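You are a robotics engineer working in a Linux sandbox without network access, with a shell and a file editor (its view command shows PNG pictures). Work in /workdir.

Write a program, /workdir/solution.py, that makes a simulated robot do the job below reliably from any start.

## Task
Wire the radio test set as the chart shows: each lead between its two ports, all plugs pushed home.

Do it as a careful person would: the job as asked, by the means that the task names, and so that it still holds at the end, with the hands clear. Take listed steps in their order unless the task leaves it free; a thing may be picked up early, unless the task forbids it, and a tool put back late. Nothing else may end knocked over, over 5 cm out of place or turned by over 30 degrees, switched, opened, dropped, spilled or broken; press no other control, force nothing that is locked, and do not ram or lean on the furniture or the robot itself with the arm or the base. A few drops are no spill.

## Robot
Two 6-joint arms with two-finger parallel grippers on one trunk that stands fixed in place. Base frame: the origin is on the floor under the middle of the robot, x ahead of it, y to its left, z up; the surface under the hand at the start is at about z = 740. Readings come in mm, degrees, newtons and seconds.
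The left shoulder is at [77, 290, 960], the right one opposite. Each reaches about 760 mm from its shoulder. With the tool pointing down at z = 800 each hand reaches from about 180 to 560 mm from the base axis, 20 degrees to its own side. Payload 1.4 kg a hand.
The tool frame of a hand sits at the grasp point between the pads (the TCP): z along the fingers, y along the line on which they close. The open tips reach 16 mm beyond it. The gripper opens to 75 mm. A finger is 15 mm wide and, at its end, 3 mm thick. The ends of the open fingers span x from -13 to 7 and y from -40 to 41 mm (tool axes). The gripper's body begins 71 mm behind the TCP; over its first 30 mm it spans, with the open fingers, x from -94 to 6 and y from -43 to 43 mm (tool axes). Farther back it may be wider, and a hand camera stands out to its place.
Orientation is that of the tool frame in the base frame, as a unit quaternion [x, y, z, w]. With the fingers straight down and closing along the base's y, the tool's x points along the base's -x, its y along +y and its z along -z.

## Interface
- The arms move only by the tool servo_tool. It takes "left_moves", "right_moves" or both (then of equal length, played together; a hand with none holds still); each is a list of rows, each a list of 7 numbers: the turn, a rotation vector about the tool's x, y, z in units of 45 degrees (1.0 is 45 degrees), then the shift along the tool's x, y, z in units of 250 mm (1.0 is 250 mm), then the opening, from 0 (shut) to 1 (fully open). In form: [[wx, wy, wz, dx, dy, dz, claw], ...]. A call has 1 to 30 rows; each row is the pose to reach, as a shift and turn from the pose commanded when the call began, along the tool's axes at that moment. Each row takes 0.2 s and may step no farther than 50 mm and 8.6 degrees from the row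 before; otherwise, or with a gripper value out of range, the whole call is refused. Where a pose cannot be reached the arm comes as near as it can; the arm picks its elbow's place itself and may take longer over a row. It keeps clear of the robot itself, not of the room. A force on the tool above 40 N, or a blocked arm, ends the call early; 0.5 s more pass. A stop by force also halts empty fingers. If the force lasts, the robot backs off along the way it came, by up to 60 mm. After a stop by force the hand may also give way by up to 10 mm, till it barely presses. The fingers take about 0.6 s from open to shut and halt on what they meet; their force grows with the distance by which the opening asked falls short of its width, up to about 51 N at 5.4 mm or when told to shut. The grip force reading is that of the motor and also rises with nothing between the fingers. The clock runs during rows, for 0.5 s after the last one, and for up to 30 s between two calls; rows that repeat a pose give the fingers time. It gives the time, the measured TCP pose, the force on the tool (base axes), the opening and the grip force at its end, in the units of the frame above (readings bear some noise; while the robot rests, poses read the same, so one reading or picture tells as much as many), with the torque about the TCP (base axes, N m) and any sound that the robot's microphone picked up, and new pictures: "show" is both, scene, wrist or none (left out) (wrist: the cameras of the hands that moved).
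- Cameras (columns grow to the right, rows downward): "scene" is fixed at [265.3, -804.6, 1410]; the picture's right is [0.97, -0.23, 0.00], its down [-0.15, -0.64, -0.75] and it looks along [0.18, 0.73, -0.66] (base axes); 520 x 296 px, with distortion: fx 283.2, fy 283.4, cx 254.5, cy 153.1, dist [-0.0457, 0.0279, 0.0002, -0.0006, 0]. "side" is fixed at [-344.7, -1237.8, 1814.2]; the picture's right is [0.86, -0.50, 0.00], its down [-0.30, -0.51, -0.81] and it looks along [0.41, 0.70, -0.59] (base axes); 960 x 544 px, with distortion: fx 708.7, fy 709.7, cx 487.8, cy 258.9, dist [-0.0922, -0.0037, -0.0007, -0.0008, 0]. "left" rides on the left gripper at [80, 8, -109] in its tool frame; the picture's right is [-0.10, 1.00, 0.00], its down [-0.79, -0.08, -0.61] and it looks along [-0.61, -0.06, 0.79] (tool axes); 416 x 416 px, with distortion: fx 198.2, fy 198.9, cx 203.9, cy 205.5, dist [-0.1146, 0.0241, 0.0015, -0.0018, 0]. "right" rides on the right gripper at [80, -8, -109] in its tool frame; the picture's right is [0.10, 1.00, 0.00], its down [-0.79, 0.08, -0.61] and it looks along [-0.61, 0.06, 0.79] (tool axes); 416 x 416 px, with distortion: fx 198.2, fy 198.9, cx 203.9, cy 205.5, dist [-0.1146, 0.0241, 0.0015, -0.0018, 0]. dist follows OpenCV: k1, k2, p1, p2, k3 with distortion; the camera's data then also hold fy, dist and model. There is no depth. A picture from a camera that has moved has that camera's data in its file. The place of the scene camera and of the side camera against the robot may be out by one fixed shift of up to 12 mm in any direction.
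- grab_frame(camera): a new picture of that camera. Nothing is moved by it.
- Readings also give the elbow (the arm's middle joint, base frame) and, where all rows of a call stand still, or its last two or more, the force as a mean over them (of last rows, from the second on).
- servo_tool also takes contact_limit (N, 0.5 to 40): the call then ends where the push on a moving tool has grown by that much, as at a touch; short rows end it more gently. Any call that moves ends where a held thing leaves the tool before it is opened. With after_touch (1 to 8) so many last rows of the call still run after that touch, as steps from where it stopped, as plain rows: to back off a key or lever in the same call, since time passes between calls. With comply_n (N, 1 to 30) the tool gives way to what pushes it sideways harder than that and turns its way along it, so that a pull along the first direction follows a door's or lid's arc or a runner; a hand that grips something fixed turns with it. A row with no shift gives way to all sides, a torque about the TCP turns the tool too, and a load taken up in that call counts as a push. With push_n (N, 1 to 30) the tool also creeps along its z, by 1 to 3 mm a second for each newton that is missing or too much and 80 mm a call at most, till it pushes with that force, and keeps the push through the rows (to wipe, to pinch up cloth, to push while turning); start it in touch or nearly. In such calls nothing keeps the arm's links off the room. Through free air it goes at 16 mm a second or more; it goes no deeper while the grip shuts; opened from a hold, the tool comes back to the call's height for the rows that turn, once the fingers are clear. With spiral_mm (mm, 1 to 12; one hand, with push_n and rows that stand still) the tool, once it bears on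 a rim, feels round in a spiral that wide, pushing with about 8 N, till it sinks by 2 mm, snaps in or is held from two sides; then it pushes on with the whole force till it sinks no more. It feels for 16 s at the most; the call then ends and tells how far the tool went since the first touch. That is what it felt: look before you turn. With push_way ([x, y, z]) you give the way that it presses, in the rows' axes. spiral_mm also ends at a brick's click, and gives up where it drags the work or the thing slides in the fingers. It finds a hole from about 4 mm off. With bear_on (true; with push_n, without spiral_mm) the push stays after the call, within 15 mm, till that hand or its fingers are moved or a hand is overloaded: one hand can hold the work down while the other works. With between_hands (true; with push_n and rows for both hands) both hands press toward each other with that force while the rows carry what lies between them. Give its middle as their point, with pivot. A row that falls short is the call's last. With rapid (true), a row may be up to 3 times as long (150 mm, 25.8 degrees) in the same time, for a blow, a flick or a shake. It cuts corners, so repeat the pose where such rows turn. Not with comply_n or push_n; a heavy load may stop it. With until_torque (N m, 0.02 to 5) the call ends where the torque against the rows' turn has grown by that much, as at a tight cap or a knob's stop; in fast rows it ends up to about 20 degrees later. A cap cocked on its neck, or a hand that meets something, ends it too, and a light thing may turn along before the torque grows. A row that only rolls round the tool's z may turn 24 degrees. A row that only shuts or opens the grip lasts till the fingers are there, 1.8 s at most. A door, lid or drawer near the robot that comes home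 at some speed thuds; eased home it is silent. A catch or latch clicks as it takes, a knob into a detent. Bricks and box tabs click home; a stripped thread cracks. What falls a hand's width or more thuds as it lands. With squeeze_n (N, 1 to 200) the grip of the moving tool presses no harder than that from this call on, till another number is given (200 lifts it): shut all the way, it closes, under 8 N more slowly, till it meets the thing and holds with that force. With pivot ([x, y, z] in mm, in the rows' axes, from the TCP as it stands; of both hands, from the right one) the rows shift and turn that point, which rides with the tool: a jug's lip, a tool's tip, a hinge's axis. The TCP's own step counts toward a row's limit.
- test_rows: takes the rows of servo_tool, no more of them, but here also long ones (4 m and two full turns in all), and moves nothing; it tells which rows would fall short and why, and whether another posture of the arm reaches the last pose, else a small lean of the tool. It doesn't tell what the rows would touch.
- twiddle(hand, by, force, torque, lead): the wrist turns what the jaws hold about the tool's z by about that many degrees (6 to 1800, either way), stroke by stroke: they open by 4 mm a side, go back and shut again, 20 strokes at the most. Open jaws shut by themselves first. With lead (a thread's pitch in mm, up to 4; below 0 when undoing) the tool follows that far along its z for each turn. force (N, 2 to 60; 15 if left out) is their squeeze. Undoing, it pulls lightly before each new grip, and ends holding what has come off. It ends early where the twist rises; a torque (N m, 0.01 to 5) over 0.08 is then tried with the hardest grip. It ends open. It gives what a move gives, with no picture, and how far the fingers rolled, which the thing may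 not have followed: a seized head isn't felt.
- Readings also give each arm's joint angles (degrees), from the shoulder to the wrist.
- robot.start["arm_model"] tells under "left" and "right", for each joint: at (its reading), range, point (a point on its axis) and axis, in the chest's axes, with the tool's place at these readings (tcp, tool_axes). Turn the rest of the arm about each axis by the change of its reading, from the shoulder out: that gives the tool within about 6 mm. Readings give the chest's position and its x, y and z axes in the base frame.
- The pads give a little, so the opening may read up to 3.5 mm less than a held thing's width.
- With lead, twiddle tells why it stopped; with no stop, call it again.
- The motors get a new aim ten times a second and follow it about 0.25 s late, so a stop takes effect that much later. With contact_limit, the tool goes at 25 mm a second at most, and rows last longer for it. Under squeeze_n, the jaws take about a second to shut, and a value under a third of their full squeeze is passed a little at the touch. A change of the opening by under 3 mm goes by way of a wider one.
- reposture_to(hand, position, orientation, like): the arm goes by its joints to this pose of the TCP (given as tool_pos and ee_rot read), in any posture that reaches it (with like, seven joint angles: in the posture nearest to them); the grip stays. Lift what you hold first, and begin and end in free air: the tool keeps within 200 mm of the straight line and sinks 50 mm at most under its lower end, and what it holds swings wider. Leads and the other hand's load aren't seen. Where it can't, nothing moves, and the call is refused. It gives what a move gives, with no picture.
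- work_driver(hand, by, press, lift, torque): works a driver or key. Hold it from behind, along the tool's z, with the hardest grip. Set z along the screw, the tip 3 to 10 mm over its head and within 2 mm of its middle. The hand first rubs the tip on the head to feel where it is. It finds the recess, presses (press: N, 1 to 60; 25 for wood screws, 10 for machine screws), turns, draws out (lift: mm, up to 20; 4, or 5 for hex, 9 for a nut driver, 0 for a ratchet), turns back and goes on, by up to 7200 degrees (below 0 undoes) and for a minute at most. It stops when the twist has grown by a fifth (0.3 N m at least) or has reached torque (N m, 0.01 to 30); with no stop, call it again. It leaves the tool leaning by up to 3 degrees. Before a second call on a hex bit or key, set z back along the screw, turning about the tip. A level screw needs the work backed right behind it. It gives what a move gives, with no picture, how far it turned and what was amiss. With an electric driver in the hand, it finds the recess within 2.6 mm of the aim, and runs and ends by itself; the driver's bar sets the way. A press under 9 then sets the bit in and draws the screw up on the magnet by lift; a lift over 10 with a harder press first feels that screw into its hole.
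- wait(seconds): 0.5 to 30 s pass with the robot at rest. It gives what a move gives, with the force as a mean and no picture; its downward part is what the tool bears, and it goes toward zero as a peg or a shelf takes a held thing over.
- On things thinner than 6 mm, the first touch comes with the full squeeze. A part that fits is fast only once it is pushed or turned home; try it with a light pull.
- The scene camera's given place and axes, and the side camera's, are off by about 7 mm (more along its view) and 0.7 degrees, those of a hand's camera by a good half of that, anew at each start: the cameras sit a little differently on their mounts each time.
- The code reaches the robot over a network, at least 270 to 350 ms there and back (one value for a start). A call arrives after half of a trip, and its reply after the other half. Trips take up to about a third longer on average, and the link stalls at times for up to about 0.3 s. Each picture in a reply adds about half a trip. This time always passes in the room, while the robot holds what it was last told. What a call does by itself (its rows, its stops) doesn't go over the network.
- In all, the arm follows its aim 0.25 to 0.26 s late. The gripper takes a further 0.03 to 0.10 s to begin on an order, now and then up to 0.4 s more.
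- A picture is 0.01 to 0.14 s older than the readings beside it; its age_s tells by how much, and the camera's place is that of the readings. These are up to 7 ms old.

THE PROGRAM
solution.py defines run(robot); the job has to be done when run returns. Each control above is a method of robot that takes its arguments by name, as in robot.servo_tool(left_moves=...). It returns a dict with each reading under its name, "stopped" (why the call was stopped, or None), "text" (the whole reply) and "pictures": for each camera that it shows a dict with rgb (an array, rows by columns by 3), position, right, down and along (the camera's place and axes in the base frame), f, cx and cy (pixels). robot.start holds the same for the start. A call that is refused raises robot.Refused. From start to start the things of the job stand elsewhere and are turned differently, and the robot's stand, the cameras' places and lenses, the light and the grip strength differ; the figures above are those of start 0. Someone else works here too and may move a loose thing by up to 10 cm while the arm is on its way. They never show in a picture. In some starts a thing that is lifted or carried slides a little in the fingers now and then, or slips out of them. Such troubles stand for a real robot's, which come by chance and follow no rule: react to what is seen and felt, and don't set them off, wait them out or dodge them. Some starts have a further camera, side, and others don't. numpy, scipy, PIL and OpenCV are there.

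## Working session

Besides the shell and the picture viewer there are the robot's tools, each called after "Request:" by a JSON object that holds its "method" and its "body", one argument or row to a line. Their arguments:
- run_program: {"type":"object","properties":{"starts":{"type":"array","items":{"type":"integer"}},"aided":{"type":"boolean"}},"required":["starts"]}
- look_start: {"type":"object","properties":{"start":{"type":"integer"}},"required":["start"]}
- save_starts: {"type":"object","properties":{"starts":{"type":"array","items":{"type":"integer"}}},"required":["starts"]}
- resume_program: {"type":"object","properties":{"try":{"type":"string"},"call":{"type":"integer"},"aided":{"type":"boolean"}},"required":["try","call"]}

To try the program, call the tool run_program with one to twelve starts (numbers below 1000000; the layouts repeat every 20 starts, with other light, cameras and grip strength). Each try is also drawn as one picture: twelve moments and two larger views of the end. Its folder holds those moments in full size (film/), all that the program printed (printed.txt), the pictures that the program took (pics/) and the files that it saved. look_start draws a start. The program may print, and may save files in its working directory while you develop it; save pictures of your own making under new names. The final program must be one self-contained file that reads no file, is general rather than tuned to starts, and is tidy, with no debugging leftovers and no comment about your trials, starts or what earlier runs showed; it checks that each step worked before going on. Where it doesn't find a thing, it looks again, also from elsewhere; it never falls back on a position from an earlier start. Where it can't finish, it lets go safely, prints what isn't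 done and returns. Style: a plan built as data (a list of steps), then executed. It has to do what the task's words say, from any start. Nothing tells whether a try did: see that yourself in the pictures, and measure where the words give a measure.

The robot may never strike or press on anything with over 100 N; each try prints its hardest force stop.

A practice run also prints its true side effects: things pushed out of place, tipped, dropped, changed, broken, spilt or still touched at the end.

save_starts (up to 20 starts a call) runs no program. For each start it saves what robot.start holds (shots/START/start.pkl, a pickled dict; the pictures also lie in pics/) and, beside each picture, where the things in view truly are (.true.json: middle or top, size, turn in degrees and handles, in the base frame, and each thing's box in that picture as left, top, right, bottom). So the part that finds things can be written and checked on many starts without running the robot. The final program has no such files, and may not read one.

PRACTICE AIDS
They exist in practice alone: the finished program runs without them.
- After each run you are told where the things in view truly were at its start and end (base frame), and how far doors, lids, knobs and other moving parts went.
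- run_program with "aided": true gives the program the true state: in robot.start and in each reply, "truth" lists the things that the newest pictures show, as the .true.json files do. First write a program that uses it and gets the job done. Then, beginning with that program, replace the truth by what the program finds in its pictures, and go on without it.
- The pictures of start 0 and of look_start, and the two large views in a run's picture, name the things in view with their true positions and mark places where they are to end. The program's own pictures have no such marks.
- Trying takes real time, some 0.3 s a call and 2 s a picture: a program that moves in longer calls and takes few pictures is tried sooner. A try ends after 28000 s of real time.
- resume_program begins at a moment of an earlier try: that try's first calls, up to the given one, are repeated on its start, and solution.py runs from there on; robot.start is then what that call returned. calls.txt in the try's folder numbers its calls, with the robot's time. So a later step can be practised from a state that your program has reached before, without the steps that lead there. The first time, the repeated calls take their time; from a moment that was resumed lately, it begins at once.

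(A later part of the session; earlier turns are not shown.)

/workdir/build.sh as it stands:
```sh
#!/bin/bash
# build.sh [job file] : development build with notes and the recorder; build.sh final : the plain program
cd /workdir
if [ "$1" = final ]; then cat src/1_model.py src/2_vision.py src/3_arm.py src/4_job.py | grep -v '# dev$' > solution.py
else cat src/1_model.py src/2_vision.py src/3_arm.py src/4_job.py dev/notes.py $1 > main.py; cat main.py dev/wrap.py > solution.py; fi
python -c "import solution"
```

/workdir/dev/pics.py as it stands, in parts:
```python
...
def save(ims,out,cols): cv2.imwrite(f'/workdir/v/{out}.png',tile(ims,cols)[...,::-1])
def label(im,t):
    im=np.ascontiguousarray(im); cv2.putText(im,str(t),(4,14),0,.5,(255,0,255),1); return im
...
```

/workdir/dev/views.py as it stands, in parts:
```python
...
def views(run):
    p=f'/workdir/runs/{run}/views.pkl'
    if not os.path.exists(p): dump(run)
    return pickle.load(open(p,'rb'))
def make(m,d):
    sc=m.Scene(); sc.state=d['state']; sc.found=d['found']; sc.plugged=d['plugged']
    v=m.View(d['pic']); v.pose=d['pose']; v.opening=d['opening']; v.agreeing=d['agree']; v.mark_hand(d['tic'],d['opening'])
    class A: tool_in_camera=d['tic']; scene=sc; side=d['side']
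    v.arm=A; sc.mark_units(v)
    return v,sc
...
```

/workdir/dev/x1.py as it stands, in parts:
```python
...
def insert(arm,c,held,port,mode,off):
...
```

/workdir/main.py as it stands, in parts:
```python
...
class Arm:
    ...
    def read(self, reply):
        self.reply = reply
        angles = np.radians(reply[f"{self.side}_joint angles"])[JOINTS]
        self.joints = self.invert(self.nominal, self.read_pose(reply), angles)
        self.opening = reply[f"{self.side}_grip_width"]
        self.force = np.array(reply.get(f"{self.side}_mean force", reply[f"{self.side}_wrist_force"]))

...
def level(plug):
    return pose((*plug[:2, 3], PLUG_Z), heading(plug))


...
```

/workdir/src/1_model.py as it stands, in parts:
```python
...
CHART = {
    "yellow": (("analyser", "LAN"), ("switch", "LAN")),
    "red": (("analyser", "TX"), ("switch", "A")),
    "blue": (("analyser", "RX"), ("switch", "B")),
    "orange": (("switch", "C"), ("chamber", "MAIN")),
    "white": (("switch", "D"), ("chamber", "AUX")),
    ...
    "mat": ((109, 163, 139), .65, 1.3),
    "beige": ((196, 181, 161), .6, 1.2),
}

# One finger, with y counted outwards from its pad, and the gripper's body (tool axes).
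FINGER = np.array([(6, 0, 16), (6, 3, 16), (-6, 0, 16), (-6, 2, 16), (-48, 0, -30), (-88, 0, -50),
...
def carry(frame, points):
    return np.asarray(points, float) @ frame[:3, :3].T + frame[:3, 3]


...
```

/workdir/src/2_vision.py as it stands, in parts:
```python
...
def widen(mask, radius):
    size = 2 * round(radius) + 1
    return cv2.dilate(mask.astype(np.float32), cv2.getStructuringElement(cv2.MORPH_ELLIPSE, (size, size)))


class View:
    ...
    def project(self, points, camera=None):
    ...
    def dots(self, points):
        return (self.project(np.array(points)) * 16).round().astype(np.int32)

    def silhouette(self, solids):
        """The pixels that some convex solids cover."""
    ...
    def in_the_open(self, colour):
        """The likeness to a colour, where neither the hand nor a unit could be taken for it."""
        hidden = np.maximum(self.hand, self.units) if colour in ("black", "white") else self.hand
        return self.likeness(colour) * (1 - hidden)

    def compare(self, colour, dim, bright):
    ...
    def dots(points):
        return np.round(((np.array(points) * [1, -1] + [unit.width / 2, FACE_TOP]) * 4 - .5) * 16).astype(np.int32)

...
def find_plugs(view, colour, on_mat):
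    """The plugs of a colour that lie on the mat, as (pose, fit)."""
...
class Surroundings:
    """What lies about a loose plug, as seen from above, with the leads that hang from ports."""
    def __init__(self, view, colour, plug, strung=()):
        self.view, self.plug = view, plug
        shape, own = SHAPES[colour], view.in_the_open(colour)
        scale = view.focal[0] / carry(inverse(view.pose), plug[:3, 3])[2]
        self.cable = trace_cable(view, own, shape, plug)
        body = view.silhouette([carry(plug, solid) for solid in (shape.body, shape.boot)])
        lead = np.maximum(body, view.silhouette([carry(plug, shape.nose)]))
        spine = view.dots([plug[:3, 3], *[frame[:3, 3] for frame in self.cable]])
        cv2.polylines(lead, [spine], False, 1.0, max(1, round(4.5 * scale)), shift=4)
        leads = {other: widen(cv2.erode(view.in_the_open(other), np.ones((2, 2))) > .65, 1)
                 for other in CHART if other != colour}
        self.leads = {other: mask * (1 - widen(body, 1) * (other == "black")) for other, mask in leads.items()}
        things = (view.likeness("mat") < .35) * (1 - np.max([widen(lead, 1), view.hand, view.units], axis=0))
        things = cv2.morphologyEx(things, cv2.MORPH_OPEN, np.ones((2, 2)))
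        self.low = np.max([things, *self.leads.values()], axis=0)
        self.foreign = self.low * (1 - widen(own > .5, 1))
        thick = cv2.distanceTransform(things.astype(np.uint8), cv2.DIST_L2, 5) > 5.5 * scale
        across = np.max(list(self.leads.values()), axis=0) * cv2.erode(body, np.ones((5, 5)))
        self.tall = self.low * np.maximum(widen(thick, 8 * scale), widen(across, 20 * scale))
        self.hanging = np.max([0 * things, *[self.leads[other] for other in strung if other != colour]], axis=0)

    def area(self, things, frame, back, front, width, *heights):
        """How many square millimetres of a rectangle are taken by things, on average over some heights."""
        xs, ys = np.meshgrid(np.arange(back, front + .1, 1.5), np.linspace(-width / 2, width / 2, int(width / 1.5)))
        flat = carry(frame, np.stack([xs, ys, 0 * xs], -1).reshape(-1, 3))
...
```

```bash
cd /workdir && python - <<'E'
import re
p='src/2_vision.py'; s=open(p).read()
old=s[s.index("        leads = {other: widen(cv2.erode"):s.index("        things = (view.likeness")]
new='''        self.leads = {other: view.lead(other) * (1 - widen(lead, 1) * (other in GREYS)) for other in CHART if other != colour}
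'''
s=s.replace(old,new)
s=s.replace('''if colour in ("black", "white") else self.hand
        return self.likeness(colour) * (1 - hidden)
''','''if colour in GREYS else self.hand
        return self.likeness(colour) * (1 - hidden)

    def lead(self, colour):
        """The pixels that show a lead. Faint ones count where they join sure ones."""
        likeness = self.in_the_open(colour)
        sure = cv2.erode(likeness, np.ones((2, 2))) > .65
        for _ in range(0 if colour in GREYS else 12):
            sure = widen(sure, 1) * (likeness > .4)
        return widen(sure, 1)
''')
open(p,'w').write(s)
p='src/1_model.py'; s=open(p).read()
s=s.replace('''    "beige": ((196, 181, 161), .6, 1.2),
}
''','''    "beige": ((196, 181, 161), .6, 1.2),
}
GREYS = ("black", "white")
''')
open(p,'w').write(s)
E
./build.sh; cat > dev/evals.py <<'E'
import sys; sys.path.insert(0,'/workdir/dev'); sys.path.insert(0,'/workdir')
from views import *; from pics import save,label
import main as m, cv2
def show(ds,out='a',cols=4):
    ims=[]
    for d in ds:
        v,sc=make(m,d); c=d['colour']
        f=sorted(m.find_plugs(v,c,sc.on_mat),key=lambda e:np.linalg.norm(v.project(e[0][:3,3])-(208,208)))
        if not f: continue
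        strung=[l for l,e in m.CHART.items() if sc.plugged&set(e)]
        a=m.Surroundings(v,c,m.level(f[0][0]),strung)
        im=np.clip(v.rgb,0,255).astype(np.uint8); ov=im.copy()
        ov[a.low>0]=(255,255,0); ov[a.tall>0]=(0,255,255); ov[a.hanging>0]=(255,0,255)
        x,y=v.project(f[0][0][:3,3]).astype(int); x=np.clip(x,100,316); y=np.clip(y,100,316)
        t=np.hstack([i[y-100:y+100,x-100:x+100][::-1,::-1] for i in(im,ov)])
        ims.append(label(t,f"{d['run'][:3]} {d['k']} {c}"))
    save(ims,out,cols)
if __name__=='__main__':
    ds=[d for r in sys.argv[1:] for d in views(r) if 'locate' in d['stack'][:2] and 'colour' in d]
    show(ds[::max(1,len(ds)//16)][:16])
E
python dev/evals.py 013_start0 013_start2
```

```text
(no output)
```

View /workdir/v/a.png

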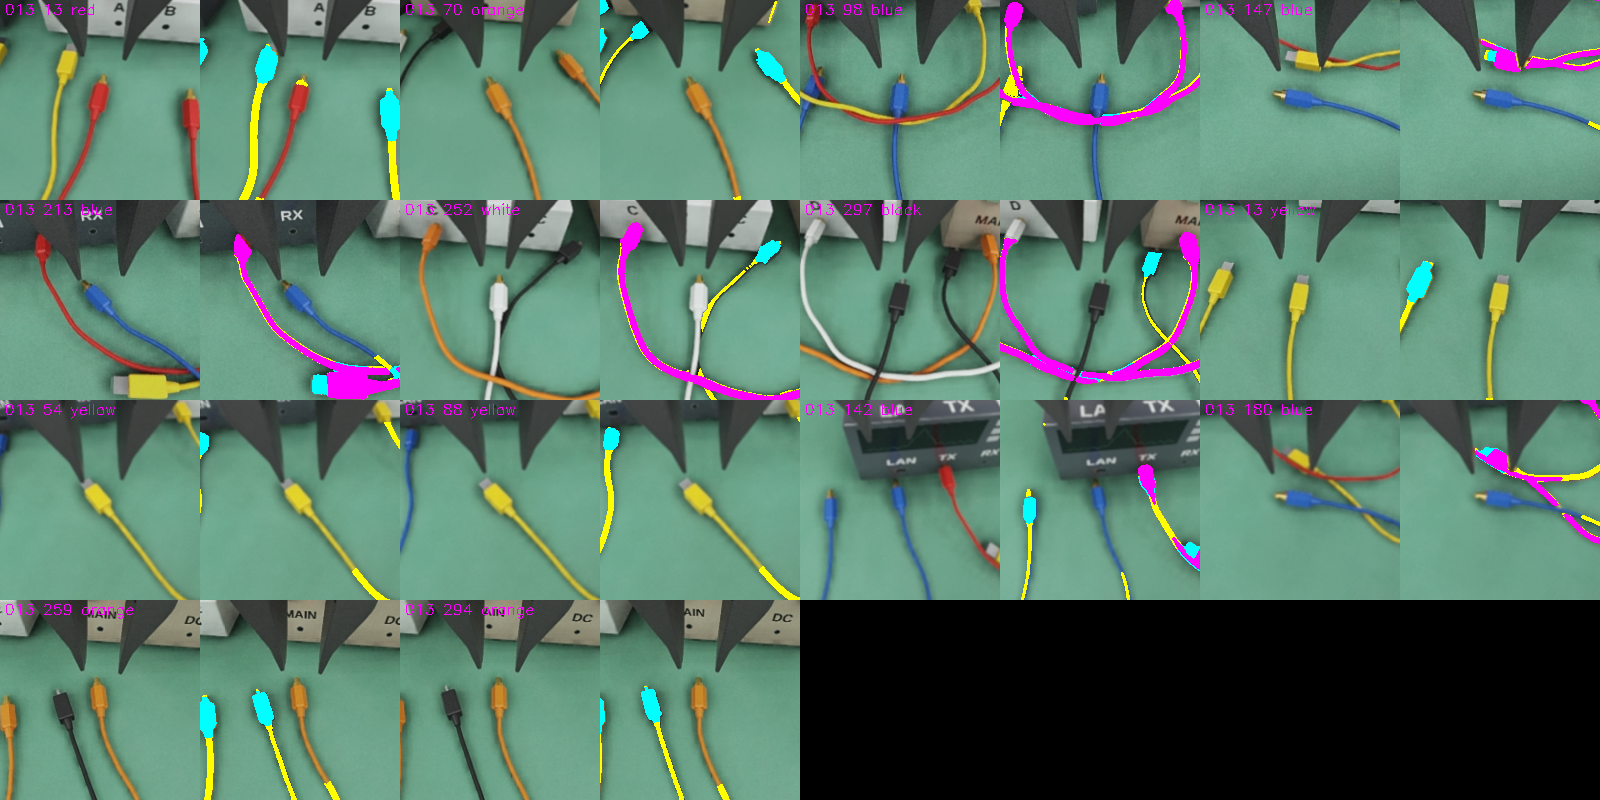

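```bash
cd /workdir && python - <<'E'
p='src/2_vision.py'; s=open(p).read()
old=s[s.index("        lead = np.maximum(body, view.silhouette([carry(plug, shape.nose)]))"):s.index("        things = (view.likeness")]
new='''        nose = widen(view.silhouette([carry(plug, shape.nose)]), 1)
        lead = np.maximum(body, nose)
        spine = view.dots([plug[:3, 3], *[frame[:3, 3] for frame in self.cable]])
        cv2.polylines(lead, [spine], False, 1.0, max(1, round(4.5 * scale)), shift=4)
        self.leads = {other: view.lead(other) * (1 - widen(lead if other in GREYS else nose, 1))
                      for other in CHART if other != colour}
'''
s=s.replace(old,new)
s=s.replace('''for other in strung if other != colour]], axis=0)
''','''for other in strung if other != colour]], axis=0)
        nameless = self.foreign * (1 - np.max(list(self.leads.values()), axis=0))
        for _ in range(15):
            self.hanging = np.maximum(self.hanging, widen(self.hanging, 1) * nameless)
''')
open(p,'w').write(s)
E
./build.sh; python dev/evals.py 013_start0 013_start2
```

```text
(no output)
```

Request:
{"method": "run_program", "body": {
  "starts": [0,1,2,3,4,5,6,7],
  "aided": true
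}}

```text
start 0: the program ran to its end; ended at 2266 s after 871 calls; force stops 44, the hardest at 55 N; side effects: none; picture: runs/015_start0/film.png
truly, at the start (base frame, mm): yellow lead middle [325.0, 143.0, 743.0]; yellow plug middle [438.0, 184.0, 747.0], turned -91.0 degrees; yellow plug middle [436.0, 98.0, 747.0], turned -91.0 degrees; red lead middle [289.0, 27.0, 743.0]; red plug middle [402.0, 60.0, 747.0], turned -96.0 degrees; red plug middle [394.0, -26.0, 747.0], turned -96.0 degrees; blue lead middle [265.0, 261.0, 743.0]; blue plug middle [381.0, 282.0, 747.0], turned -101.0 degrees; blue plug middle [364.0, 197.0, 747.0], turned -101.0 degrees; orange lead middle [299.0, -471.0, 743.0]; orange plug middle [369.0, -376.0, 747.0], turned -58.0 degrees; orange plug middle [415.0, -450.0, 747.0], turned -58.0 degrees; white lead middle [312.0, -217.0, 743.0]; white plug middle [417.0, -164.0, 747.0], turned -85.0 degrees; white plug middle [425.0, -250.0, 747.0], turned -85.0 degrees; black lead middle [374.0, -224.0, 744.0]
truly, at the end (base frame, mm): yellow lead middle [378.0, 210.0, 758.0]; yellow plug middle [468.0, 100.0, 770.0], turned 90.0 degrees; yellow plug middle [467.0, 345.0, 770.0], turned 90.0 degrees; red lead middle [374.0, 170.0, 754.0]; red plug middle [465.0, 290.0, 770.0], turned -90.0 degrees; red plug middle [465.0, 48.0, 770.0], turned -91.0 degrees; blue lead middle [375.0, 124.0, 752.0]; blue plug middle [465.0, 235.0, 770.0], turned -90.0 degrees; blue plug middle [465.0, -4.0, 769.0], turned -90.0 degrees; orange lead middle [371.0, -175.0, 755.0]; orange plug middle [465.0, -56.0, 770.0], turned -90.0 degrees; orange plug middle [465.0, -295.0, 770.0], turned -90.0 degrees; white lead middle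 [373.0, -228.0, 752.0]; white plug middle [465.0, -108.0, 770.0], turned -90.0 degrees; white plug middle [465.0, -350.0, 770.0], turned -91.0 degrees; black lead middle [372.0, -285.0, 753.0]
All six leads are plugged in.
calls 871 pics 186 real 3770 in calls 3659

start 1: the program ran to its end; ended at 2172 s after 816 calls; force stops 21, the hardest at 53 N; side effects: none; picture: runs/015_start1/film.png
truly, at the start (base frame, mm): yellow lead middle [329.0, 158.0, 743.0]; yellow plug middle [429.0, 225.0, 747.0], turned -77.0 degrees; yellow plug middle [448.0, 142.0, 747.0], turned -77.0 degrees; red lead middle [285.0, -43.0, 743.0]; red plug middle [377.0, 29.0, 747.0], turned -77.0 degrees; red plug middle [403.0, -54.0, 747.0], turned -74.0 degrees; blue lead middle [358.0, 511.0, 743.0]; blue plug middle [473.0, 486.0, 747.0], turned -123.0 degrees; blue plug middle [426.0, 414.0, 747.0], turned -123.0 degrees; orange lead middle [335.0, -432.0, 743.0]; orange plug middle [409.0, -340.0, 747.0], turned -60.0 degrees; orange plug middle [451.0, -415.0, 747.0], turned -60.0 degrees; white lead middle [271.0, -63.0, 744.0]; white plug middle [378.0, -10.0, 747.0], turned -82.0 degrees; white plug middle [382.0, -97.0, 747.0], turned -87.0 degrees; black lead middle [267.0, -236.0, 743.0]
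truly, at the end (base frame, mm): yellow lead middle [373.0, 271.0, 753.0]; yellow plug middle [468.0, 395.0, 770.0], turned -90.0 degrees; yellow plug middle [468.0, 150.0, 770.0], turned -90.0 degrees; red lead middle [372.0, 220.0, 754.0]; red plug middle [465.0, 340.0, 770.0], turned -90.0 degrees; red plug middle [465.0, 98.0, 770.0], turned -90.0 degrees; blue lead middle [371.0, 166.0, 755.0]; blue plug middle [465.0, 285.0, 770.0], turned -90.0 degrees; blue plug middle [465.0, 46.0, 770.0], turned -91.0 degrees; orange lead middle [371.0, -127.0, 755.0]; orange plug middle [465.0, -6.0, 770.0], turned -89.0 degrees; orange plug middle [465.0, -245.0, 770.0], turned -90.0 degrees; white lead middle [376.0, -177.0, 758.0]; white plug middle [465.0, -59.0, 770.0], turned -87.0 degrees; white plug middle [464.0, -301.0, 771.0], turned -88.0 degrees; black lead middle [371.0, -231.0, 756.0]
All six leads are plugged in.
calls 816 pics 193 real 3381 in calls 3252

start 2: the program ran to its end; ended at 1469 s after 537 calls; force stops 4, the hardest at 43 N; side effects: none; picture: runs/015_start2/film.png
truly, at the start (base frame, mm): yellow lead middle [280.0, 24.0, 743.0]; yellow plug middle [396.0, 56.0, 747.0], turned -95.0 degrees; yellow plug middle [388.0, -29.0, 747.0], turned -95.0 degrees; red lead middle [314.0, -200.0, 744.0]; red plug middle [424.0, -160.0, 747.0], turned -91.0 degrees; red plug middle [423.0, -247.0, 747.0], turned -95.0 degrees; blue lead middle [392.0, 234.0, 743.0]; blue plug middle [497.0, 287.0, 747.0], turned -85.0 degrees; blue plug middle [505.0, 201.0, 747.0], turned -85.0 degrees; orange lead middle [250.0, -413.0, 744.0]; orange plug middle [367.0, -405.0, 747.0], turned -107.0 degrees; orange plug middle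 [341.0, -487.0, 747.0], turned -107.0 degrees; white lead middle [356.0, -253.0, 743.0]; white plug middle [465.0, -208.0, 747.0], turned -89.0 degrees; white plug middle [466.0, -294.0, 747.0], turned -89.0 degrees; black lead middle [323.0, -395.0, 746.0]
truly, at the end (base frame, mm): yellow lead middle [423.0, 73.0, 754.0]; yellow plug middle [518.0, 195.0, 770.0], turned -90.0 degrees; yellow plug middle [517.0, -50.0, 770.0], turned -91.0 degrees; red lead middle [422.0, 20.0, 755.0]; red plug middle [515.0, 140.0, 770.0], turned -90.0 degrees; red plug middle [515.0, -102.0, 770.0], turned -92.0 degrees; blue lead middle [401.0, 97.0, 752.0]; blue plug middle [515.0, 85.0, 770.0], turned 88.0 degrees; blue plug middle [499.0, 132.0, 747.0], turned 95.0 degrees; orange lead middle [422.0, -324.0, 756.0]; orange plug middle [515.0, -206.0, 770.0], turned -90.0 degrees; orange plug middle [515.0, -445.0, 770.0], turned -90.0 degrees; white lead middle [422.0, -378.0, 754.0]; white plug middle [515.0, -258.0, 770.0], turned -90.0 degrees; white plug middle [515.0, -500.0, 770.0], turned -91.0 degrees; black lead middle [433.0, -423.0, 752.0]
Not done: the blue lead is not in the switch's port B.
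calls 537 pics 172 real 1989 in calls 1833

start 3: the program ran to its end; ended at 4782 s after 1832 calls; force stops 56, the hardest at 60 N; side effects: none; picture: runs/015_start3/film.png
truly, at the start (base frame, mm): yellow lead middle [317.0, 103.0, 743.0]; yellow plug middle [436.0, 119.0, 747.0], turned -103.0 degrees; yellow plug middle [416.0, 35.0, 747.0], turned -103.0 degrees; red lead middle [290.0, -37.0, 744.0]; red plug middle [418.0, 0.0, 747.0], turned -91.0 degrees; red plug middle [380.0, -96.0, 747.0], turned -93.0 degrees; blue lead middle [262.0, 232.0, 743.0]; blue plug middle [379.0, 244.0, 747.0], turned -106.0 degrees; blue plug middle [356.0, 161.0, 747.0], turned -106.0 degrees; orange lead middle [254.0, -545.0, 743.0]; orange plug middle [330.0, -455.0, 747.0], turned -61.0 degrees; orange plug middle [371.0, -531.0, 747.0], turned -61.0 degrees; white lead middle [272.0, -141.0, 744.0]; white plug middle [387.0, -156.0, 747.0], turned -118.0 degrees; white plug middle [349.0, -232.0, 747.0], turned -120.0 degrees; black lead middle [324.0, -392.0, 743.0]
truly, at the end (base frame, mm): yellow lead middle [373.0, 122.0, 753.0]; yellow plug middle [467.0, 244.0, 770.0], turned -89.0 degrees; yellow plug middle [467.0, 0.0, 770.0], turned -91.0 degrees; red lead middle [374.0, 57.0, 755.0]; red plug middle [464.0, 190.0, 769.0], turned -91.0 degrees; red plug middle [464.0, -52.0, 769.0], turned -92.0 degrees; blue lead middle [370.0, 19.0, 752.0]; blue plug middle [465.0, 135.0, 770.0], turned -89.0 degrees; blue plug middle [464.0, -104.0, 768.0], turned -90.0 degrees; orange lead middle [371.0, -274.0, 752.0]; orange plug middle [465.0, -156.0, 769.0], turned -90.0 degrees; orange plug middle [465.0, -395.0, 769.0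], turned -92.0 degrees; white lead middle [407.0, -150.0, 743.0]; white plug middle [389.0, -175.0, 747.0], turned 84.0 degrees; white plug middle [410.0, -228.0, 747.0], turned -123.0 degrees; black lead middle [372.0, -382.0, 753.0]
Not done: the white lead is not in the switch's port D.
Not done: the white lead is not in the chamber's port AUX.
calls 1832 pics 460 real 6812 in calls 6336

start 4: the program ran to its end; ended at 2167 s after 817 calls; force stops 7, the hardest at 56 N; side effects: none; picture: runs/015_start4/film.png
truly, at the start (base frame, mm): yellow lead middle [282.0, 60.0, 743.0]; yellow plug middle [371.0, 141.0, 747.0], turned -69.0 degrees; yellow plug middle [402.0, 61.0, 747.0], turned -69.0 degrees; red lead middle [304.0, -68.0, 743.0]; red plug middle [415.0, -28.0, 747.0], turned -92.0 degrees; red plug middle [412.0, -114.0, 747.0], turned -92.0 degrees; blue lead middle [274.0, 241.0, 743.0]; blue plug middle [381.0, 291.0, 747.0], turned -86.0 degrees; blue plug middle [386.0, 205.0, 747.0], turned -86.0 degrees; orange lead middle [252.0, -487.0, 743.0]; orange plug middle [366.0, -460.0, 747.0], turned -98.0 degrees; orange plug middle [354.0, -545.0, 747.0], turned -98.0 degrees; white lead middle [302.0, -258.0, 743.0]; white plug middle [385.0, -177.0, 747.0], turned -66.0 degrees; white plug middle [421.0, -255.0, 747.0], turned -66.0 degrees; black lead middle [278.0, -408.0, 744.0]
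truly, at the end (base frame, mm): yellow lead middle [374.0, 132.0, 755.0]; yellow plug middle [467.0, 245.0, 770.0], turned -90.0 degrees; yellow plug middle [467.0, 0.0, 770.0], turned -90.0 degrees; red lead middle [372.0, 70.0, 754.0]; red plug middle [465.0, 190.0, 770.0], turned -89.0 degrees; red plug middle [463.0, -52.0, 770.0], turned -90.0 degrees; blue lead middle [403.0, -4.0, 764.0]; blue plug middle [465.0, 134.0, 770.0], turned -88.0 degrees; blue plug middle [465.0, -104.0, 770.0], turned 89.0 degrees; orange lead middle [377.0, -294.0, 766.0]; orange plug middle [465.0, -395.0, 769.0], turned 91.0 degrees; orange plug middle [464.0, -157.0, 770.0], turned -86.0 degrees; white lead middle [371.0, -326.0, 761.0]; white plug middle [465.0, -208.0, 770.0], turned -89.0 degrees; white plug middle [465.0, -450.0, 770.0], turned -91.0 degrees; black lead middle [375.0, -340.0, 753.0]
Not done: the black lead is not in the chamber's port DC.
calls 817 pics 222 real 2900 in calls 2729

start 5: the program ran to its end; ended at 2974 s after 1114 calls; force stops 55, the hardest at 61 N; side effects: none; picture: runs/015_start5/film.png
truly, at the start (base frame, mm): yellow lead middle [315.0, 184.0, 747.0]; yellow plug middle [430.0, 227.0, 747.0], turned -97.0 degrees; yellow plug middle [419.0, 142.0, 747.0], turned -97.0 degrees; red lead middle [290.0, -15.0, 743.0]; red plug middle [392.0, 43.0, 747.0], turned -82.0 degrees; red plug middle [404.0, -42.0, 747.0], turned -82.0 degrees; blue lead middle [231.0, 128.0, 743.0]; blue plug middle [301.0, 223.0, 747.0], turned -58.0 degrees; blue plug middle [347.0, 150.0, 747.0], turned -58.0 degrees; orange lead middle [339.0, -477.0, 743.0]; orange plug middle [435.0, -408.0, 747.0], turned -75.0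 degrees; orange plug middle [456.0, -491.0, 747.0], turned -75.0 degrees; white lead middle [272.0, -128.0, 743.0]; white plug middle [387.0, -104.0, 747.0], turned -99.0 degrees; white plug middle [373.0, -189.0, 747.0], turned -99.0 degrees; black lead middle [353.0, -253.0, 743.0]
truly, at the end (base frame, mm): yellow lead middle [374.0, 167.0, 753.0]; yellow plug middle [468.0, 295.0, 770.0], turned -90.0 degrees; yellow plug middle [467.0, 50.0, 770.0], turned -91.0 degrees; red lead middle [372.0, 121.0, 753.0]; red plug middle [465.0, 239.0, 769.0], turned -89.0 degrees; red plug middle [465.0, -2.0, 770.0], turned -92.0 degrees; blue lead middle [332.0, 258.0, 751.0]; blue plug middle [465.0, 185.0, 770.0], turned -90.0 degrees; blue plug middle [354.0, 256.0, 747.0], turned -82.0 degrees; orange lead middle [373.0, -235.0, 754.0]; orange plug middle [465.0, -106.0, 770.0], turned -89.0 degrees; orange plug middle [465.0, -345.0, 770.0], turned -91.0 degrees; white lead middle [373.0, -271.0, 755.0]; white plug middle [465.0, -158.0, 770.0], turned -90.0 degrees; white plug middle [465.0, -400.0, 770.0], turned -91.0 degrees; black lead middle [371.0, -326.0, 753.0]
Not done: the blue lead is not in the switch's port B.
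calls 1114 pics 320 real 4520 in calls 4257

start 6: the program ran to its end; ended at 2397 s after 910 calls; force stops 39, the hardest at 55 N; side effects: none; picture: runs/015_start6/film.png
truly, at the start (base frame, mm): yellow lead middle [249.0, 64.0, 743.0]; yellow plug middle [319.0, 161.0, 747.0], turned -57.0 degrees; yellow plug middle [366.0, 89.0, 747.0], turned -57.0 degrees; red lead middle [334.0, 106.0, 744.0]; red plug middle [454.0, 139.0, 747.0], turned -109.0 degrees; red plug middle [426.0, 57.0, 747.0], turned -109.0 degrees; blue lead middle [250.0, 259.0, 743.0]; blue plug middle [359.0, 302.0, 747.0], turned -90.0 degrees; blue plug middle [359.0, 216.0, 747.0], turned -90.0 degrees; orange lead middle [275.0, -416.0, 743.0]; orange plug middle [392.0, -414.0, 747.0], turned -110.0 degrees; orange plug middle [362.0, -495.0, 747.0], turned -110.0 degrees; white lead middle [264.0, -192.0, 743.0]; white plug middle [364.0, -130.0, 747.0], turned -80.0 degrees; white plug middle [379.0, -215.0, 747.0], turned -80.0 degrees; black lead middle [341.0, -296.0, 743.0]
truly, at the end (base frame, mm): yellow lead middle [374.0, 166.0, 754.0]; yellow plug middle [468.0, 295.0, 770.0], turned -90.0 degrees; yellow plug middle [467.0, 50.0, 770.0], turned -90.0 degrees; red lead middle [373.0, 112.0, 758.0]; red plug middle [465.0, 240.0, 770.0], turned -90.0 degrees; red plug middle [465.0, -2.0, 770.0], turned -89.0 degrees; blue lead middle [371.0, 67.0, 754.0]; blue plug middle [465.0, 185.0, 770.0], turned -90.0 degrees; blue plug middle [465.0, -54.0, 770.0], turned -91.0 degrees; orange lead middle [370.0, -225.0, 755.0]; orange plug middle [465.0, -106.0, 770.0], turned -89.0 degrees; orange plug middle [464.0, -345.0, 769.0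], turned -91.0 degrees; white lead middle [372.0, -280.0, 753.0]; white plug middle [465.0, -158.0, 770.0], turned -89.0 degrees; white plug middle [465.0, -400.0, 770.0], turned -91.0 degrees; black lead middle [372.0, -328.0, 755.0]
All six leads are plugged in.
calls 910 pics 201 real 3796 in calls 3653

start 7: the program ran to its end; ended at 1538 s after 575 calls; force stops 9, the hardest at 54 N; side effects: none; picture: runs/015_start7/film.png
truly, at the start (base frame, mm): yellow lead middle [376.0, 353.0, 743.0]; yellow plug middle [495.0, 341.0, 747.0], turned -117.0 degrees; yellow plug middle [456.0, 264.0, 747.0], turned -117.0 degrees; red lead middle [372.0, 120.0, 743.0]; red plug middle [482.0, 160.0, 747.0], turned -92.0 degrees; red plug middle [480.0, 74.0, 747.0], turned -92.0 degrees; blue lead middle [370.0, 460.0, 744.0]; blue plug middle [490.0, 473.0, 747.0], turned -102.0 degrees; blue plug middle [461.0, 388.0, 747.0], turned -107.0 degrees; orange lead middle [285.0, -401.0, 743.0]; orange plug middle [354.0, -305.0, 747.0], turned -57.0 degrees; orange plug middle [401.0, -377.0, 747.0], turned -57.0 degrees; white lead middle [383.0, -74.0, 743.0]; white plug middle [449.0, 21.0, 747.0], turned -58.0 degrees; white plug middle [499.0, -49.0, 747.0], turned -56.0 degrees; black lead middle [376.0, -101.0, 745.0]
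truly, at the end (base frame, mm): yellow lead middle [423.0, 270.0, 754.0]; yellow plug middle [518.0, 395.0, 770.0], turned -89.0 degrees; yellow plug middle [517.0, 150.0, 770.0], turned -90.0 degrees; red lead middle [422.0, 216.0, 753.0]; red plug middle [514.0, 340.0, 769.0], turned -90.0 degrees; red plug middle [515.0, 98.0, 770.0], turned -90.0 degrees; blue lead middle [422.0, 167.0, 753.0]; blue plug middle [515.0, 285.0, 770.0], turned -90.0 degrees; blue plug middle [515.0, 46.0, 770.0], turned -91.0 degrees; orange lead middle [422.0, -127.0, 754.0]; orange plug middle [514.0, -6.0, 769.0], turned -89.0 degrees; orange plug middle [515.0, -245.0, 770.0], turned -89.0 degrees; white lead middle [423.0, -180.0, 758.0]; white plug middle [515.0, -58.0, 770.0], turned -90.0 degrees; white plug middle [515.0, -300.0, 770.0], turned -90.0 degrees; black lead middle [420.0, -227.0, 753.0]
All six leads are plugged in.
calls 575 pics 157 real 2412 in calls 2322
```

```bash
cd /workdir; for s in 0 1 2 3 4 5 6 7; do f=runs/015_start$s/notes.txt; echo "S$s grips $(grep -c ' grip ' $f) work $(grep -c " grip [a-z]* ('work" $f) hover $(grep -c ' hover ' $f) shut $(grep -c ' shut ' $f) probe $(grep -c ' probe ' $f) push $(grep -c ' push ' $f) snap $(grep -c ' push .*snap' $f) failed $(grep -c FAILED $f)"; done; sed 's/\[(.*//' runs/015_start0/notes.txt | cut -c1-150 | head -120
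```

```text
S0 grips 36 work 25 hover 36 shut 32 probe 69 push 96 snap 12 failed 1
S1 grips 48 work 27 hover 48 shut 40 probe 62 push 68 snap 12 failed 2
S2 grips 47 work 13 hover 47 shut 41 probe 16 push 13 snap 11 failed 7
S3 grips 153 work 42 hover 153 shut 93 probe 92 push 100 snap 11 failed 20
S4 grips 72 work 25 hover 72 shut 31 probe 30 push 28 snap 12 failed 12
S5 grips 106 work 35 hover 106 shut 46 probe 64 push 64 snap 11 failed 11
S6 grips 49 work 25 hover 49 shut 43 probe 57 push 83 snap 12 failed 3
S7 grips 29 work 18 hover 29 shut 27 probe 43 push 33 snap 12 failed 3
== survey left
4 15s l survey left [10, 6, 11] ['switch', 'analyser'] [475.1 -40. -1.2 480. 281.8 -0.7 0. 0. 0. ] f[-1. 3. 0.]
== survey right
8 34s r survey right [14, 13, 14] ['switch', 'analyser', 'chamber'] [473.8 -37.8 -1. 477.7 283.9 -0.5 468.2 -357.7 -1. ] f[-1. -3. -0.]
== take_stock
stock {'yellow': 
== connect blue ('switch', 'B')
14 60s l locate 9 [0.92, 0.86] 
14 60s l grip left ('work',) 95 95 work 95 False f[-2. 1. 0.]
15 65s l hover 15 0.72 [0.1 0.4 -1.4 2.4 -0.2 -0.4] f[0. 0. 1.]
18 71s l down [-2. -0.1 -0.7] f[-0. 1. 2.] 
19 72s l shut 14.6 f[-0. 0. 2.] 
20 77s l in hand 0.4 [-4.8 0.8] 0.43 [-3. 8.3] pitch 9 f[-2. 2. 1.] 
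20 77s l standoff 9 [-13.9 -0.9 2.9] f[-2. 2. 1.] 
21 79s l ready [-4.8 0.1 4.3] f[-2. 2. 1.] 
22 83s l probe [2. 1.1 -2.9] f[-6. 3. 2.] 
23 87s l push snap [-1.4 -0. 0.1 0.3 0.4 -0.5] f[-4. 2. 3.] 
== connect blue ('analyser', 'RX')
26 94s l locate 5 [0.92] 
26 94s l grip left ('work',) 0 0 work 0 False f[-3. -0. -0.]
27 99s l hover 4 0.83 [-0.2 -0.1 -1.1 2.3 0.3 -1.5] f[-2. 2. 1.]
31 106s l down [1.3 -5.5 0.8] f[-2. 1. 1.] 
32 108s l down [2. -2.2 -0.1] f[-1. 1. 1.] 
33 109s l shut 14.4 f[-2. 2. 1.] 
34 114s l in hand 0.53 [-1.1 -0.2] 0.56 [-2.8 11.3] pitch 9 f[-2. -0. 2.] 
34 114s l standoff 4 [-14.7 -2.2 -2.7] f[-2. -0. 2.] 
38 123s l ready [-15.1 -1.4 6.1] f[-12. -0. 32.] 
39 125s l probe [-15.2 -1.5 5. ] f[-2. -1. 8.] stopped in row 4 (left hand): the force on the tool passed its limit a 
40 129s l push [-10.1 -2.1 -5.5 0.5 1.5 -1. ] f[-5. 0. 2.] 
41 131s l in hand 0.51 [-0.1 -0.1] 0.46 [1.7 -11.5] pitch 6 f[-1. -0. 6.] stopped in row 5 (left hand): the force on the tool passed its limit a 
41 131s l standoff 4 [-16.2 0.3 1. ] f[-1. -0. 6.] stopped in row 5 (left hand): the force on the tool passed its limit a 
45 140s l ready [-13.1 1.7 -13.5] f[-5. -0. 10.] 
46 142s l probe [-14.9 1.6 -5. ] f[-0. 0. 5.] stopped in row 4 (left hand): the force on the tool passed its limit a 
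47 143s l in hand 0.46 [0. -0.2] 0.46 [1.7 -13. ] pitch 8 f[-2. -0. 2.] stopped in row 3 (left hand): the force on the tool passed its limit a 
47 143s l standoff 4 [-14.2 0.6 7.2] f[-2. -0. 2.] stopped in row 3 (left hand): the force on the tool passed its limit a 
51 152s l ready [-10.9 1.4 -7.9] f[-6. -0. 12.] 
52 154s l probe [-11.9 -0. -3.7] f[-1. -1. 6.] stopped in row 9 (left hand): the force on the tool passed its limit a 
53 159s l push [-3.4 0.4 -2.3 0.6 0.3 -0.6] f[-7. 0. 6.] 
54 163s l push [-1.3 0.6 -2. -0.1 0.4 -0. ] f[-4. -1. 0.] 
55 165s l in hand 0.32 [0.8 0. ] 0.43 [-2.1 -26.7] pitch 10 f[-4. 1. 2.] stopped in row 5 (left hand): the force on the tool passed its limit a 
55 165s l standoff 4 [4.4 0.5 15.2] f[-4. 1. 2.] stopped in row 5 (left hand): the force on the tool passed its limit a 
59 174s l ready [1.8 -2.4 14.2] f[1. 1. 6.] 
60 177s l probe [2.8 -1.6 12.9] f[-19. 1. 31.] 
61 182s l push [-1.1 0.6 0.5 0.5 0. -0.2] f[-15. 1. 14.] 
62 185s l push [-1. 0.4 0.7 0.2 0.1 0.1] f[-16. 2. 13.] 
67 198s l locate 7 [0.91] 
67 198s l grip left ('work',) 0 0 work 0 False f[-4. 0. 0.]
68 202s l hover 0 0.91 [-0.2 -0.2 -0.3 2. -0.5 -0.1] f[0. 0. 2.]
73 210s l down [-7.8 7. 0.3] f[-3. -2. 7.] 
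74 212s l down [-8.2 7. -0.1] f[-9. -1. 16.] 
75 214s l down [-7.1 7.9 0. ] f[-9. -2. 16.] 
76 216s l shut 14.4 f[-5. -1. 10.] 
77 220s l in hand 0.32 [1.1 -0. ] 0.26 [0.2 17.7] pitch 5 f[-1. -0. 2.] 
77 220s l standoff 4 [-21.5 -3.4 -10.7] f[-1. -0. 2.] 
81 230s l ready [-18.9 3.7 -10.6] f[-1. -0. 1.] 
82 234s l probe [-5.7 -0.6 -19.2] f[-4. 0. 2.] 
83 237s l in hand 0.33 [0.4 -0.2] 0.28 [-0.4 18.7] pitch 5 f[1. 1. -2.] 
83 237s l standoff 3 [-22.4 1.8 -9.4] f[1. 1. -2.] 
87 247s l ready [-17.7 0.6 -14.3] f[-0. 0. -2.] 
88 250s l probe [-2.7 -2.9 -16.6] f[-4. -0. 2.] 
89 253s l in hand 0.37 [-0.5 -0.4] 0.27 [-2. 9.7] pitch 5 f[1. -0. -2.] 
89 253s l standoff 3 [-22.9 1. -8.9] f[1. -0. -2.] 
93 263s l ready [-15.3 4.9 -11. ] f[-0. 0. -2.] 
94 266s l probe [0.2 -1. -14.8] f[-3. -1. 2.] 
95 270s l in hand 0.38 [-0.1 -0.3] 0.29 [-1.7 9.9] pitch 5 f[1. 0. -2.] 
95 270s l standoff 3 [-22.2 2. -8.9] f[1. 0. -2.] 
99 279s l ready [-17.7 -1.1 -13. ] f[0. 0. -2.] 
100 283s l probe [0.4 -5.9 -15.3] f[-3. -0. 2.] 
105 295s l locate 7 [0.91] 
105 295s l grip left ('work',) 0 0 work 0 False f[-3. 0. -0.]
106 299s l hover 0 0.92 [0. -0.1 -0.3 0.9 -0.2 0.2] f[1. 0. 1.]
111 308s l down [-8.1 7.3 0.6] f[-7. -3. 14.] 
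112 310s l down [-8. 7.3 0.5] f[-9. -2. 16.] 
113 312s l down [-7.9 7.6 0.5] f[-9. -2. 16.] 
114 313s l shut 8.4 f[-7. -2. 15.] stopped in row 1 (left hand): the force on the tool passed its limit a 
117 320s l locate 12 [0.92, 0.81] 
117 320s l grip left ('work',) 0 40 work 0 False f[-4. 1. -1.]
118 325s l hover 2 0.9 [-0.2 0.2 -0.4 0.6 -0.4 0.1] f[0. 0. 2.]
121 331s l down [-0.2 -0.4 1. ] f[0. 0. 1.] 
122 332s l shut 14.4 f[1. -0. 2.] 
123 336s l in hand 0.44 [0.1 -0.2] 0.45 [-1.6 11. ] pitch 8 f[-2. -0. 2.] 
123 336s l standoff 4 [-17.3 -2.6 0.9] f[-2. -0. 2.] 
127 344s l ready [-3.1 0.8 5. ] f[-1. -0. 2.] 
128 347s l probe [3. 0.7 0.4] f[-8. 0. 6.] 
129 351s l push snap [-1.1 -0.2 -0.4 0.4 0.2 -0.3] f[-10. 1. 9.] 
== connect red ('analyser', 'TX')
132 358s l locate 9 [0.88, 0.79] 
132 358s l grip left ('work',) 0 0 work 0 False f[-3. 2. -0.]
133 362s l hover 8 0.6 [-0.5 0.3 -0.4 1. 0.3 -0.5] f[1. -1. 1.]
135 366s l down [-0.2 -0.2 -0.2] f[-1. 0. 3.] 
136 368s l shut 14.4 f[-0. -0. 2.] 
137 373s l in hand 0.42 [-0. -0.1] 0.42 [-2. 11.1] pitch 8 f[-1. -1. 2.] 
137 373s l standoff 2 [-14.6 -1.3 3. ] f[-1. -1. 2.] 
138 375s l ready [-4.5 -0.4 4.6] f[-1. -1. 1.] 
139 378s l probe [2.8 0.1 0.7] f[-9. 0. 6.] 
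140 382s l push snap [-1.6 0.4 -0.2 -0.2 -0.1 -0.1] f[-8. -0. 6.] 
== connect red ('switch', 'A')
143 390s l locate 6 [0.85] 
143 390s l grip left ('work',) 4 4 work 4 False f[-3. 4. -0.]
144 395s l hover 5 0.34 [-0.3 0.6 -0.9 3. -0.4 1. ] f[0. -0. 1.]
146 399s l down [0.9 0.9 3. ] f[0. -0. 1.] 
147 400s l down [1.1 1. 2.2] f[0. 0. 2.] 
148 402s l down [1.1 0.8 2.1] f[0. 0. 2.] 
149 403s l shut 14.4 f[-0. 0. 2.] 
150 408s l in hand 0.47 [-3.2 0.8] 0.58 [-2.1 11.1] pitch 9 f[-2. 1. 1.] 
150 408s l standoff 8 [-16.3 -5.4 -0.1] f[-2. 1. 1.] 
154 416s l ready [-8.6 -4.7 7.2] f[-4. 1. 12.] 
155 420s l probe [-3. -11.3 0.4] f[-9. 3. 13.] 
156 424s l push [-10.3 -1.5 -4. 0.8 1.6 -1.6] f[-5. 2. 2.] 
157 427s l in hand 0.43 [-0. -0.] 0.42 [0.3 -2.5] pitch 10 f[1. -1. 4.] 
157 427s l standoff 10 [-11.6 -9.3 12.7] f[1. -1. 4.] 
159 431s l ready [-4.8 -0.2 7. ] f[-2. -3. 4.] 
160 435s l probe [1.6 -2.6 1.8] f[-13. 1. 15.] 
161 439s l push [-10.2 1.6 -7.3 1.5 1.7 -1.4] f[-5. 0. 2.] 
162 442s l in hand 0.46 [0. -0.] 0.35 [0.4 -1.8] pitch 9 f[2. 1. 7.] 
162 442s l standoff 7 [-9.7 7. 12.1] f[2. 1. 7.] 
166 449s l ready [-1.5 5.2 9.4] f[0. -1. 1.] 
167 452s l probe [1. 0.4 2.7] f[-9. 4. 13.] 
168 456s l push [-5.5 1.5 -6.2 0.6 1.3 -1.1] f[-4. 1. 2.] 
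169 460s l push [-5.1 0.5 -5.3 0.2 1.3 -1. ] f[-2. 2. -1.] 
```

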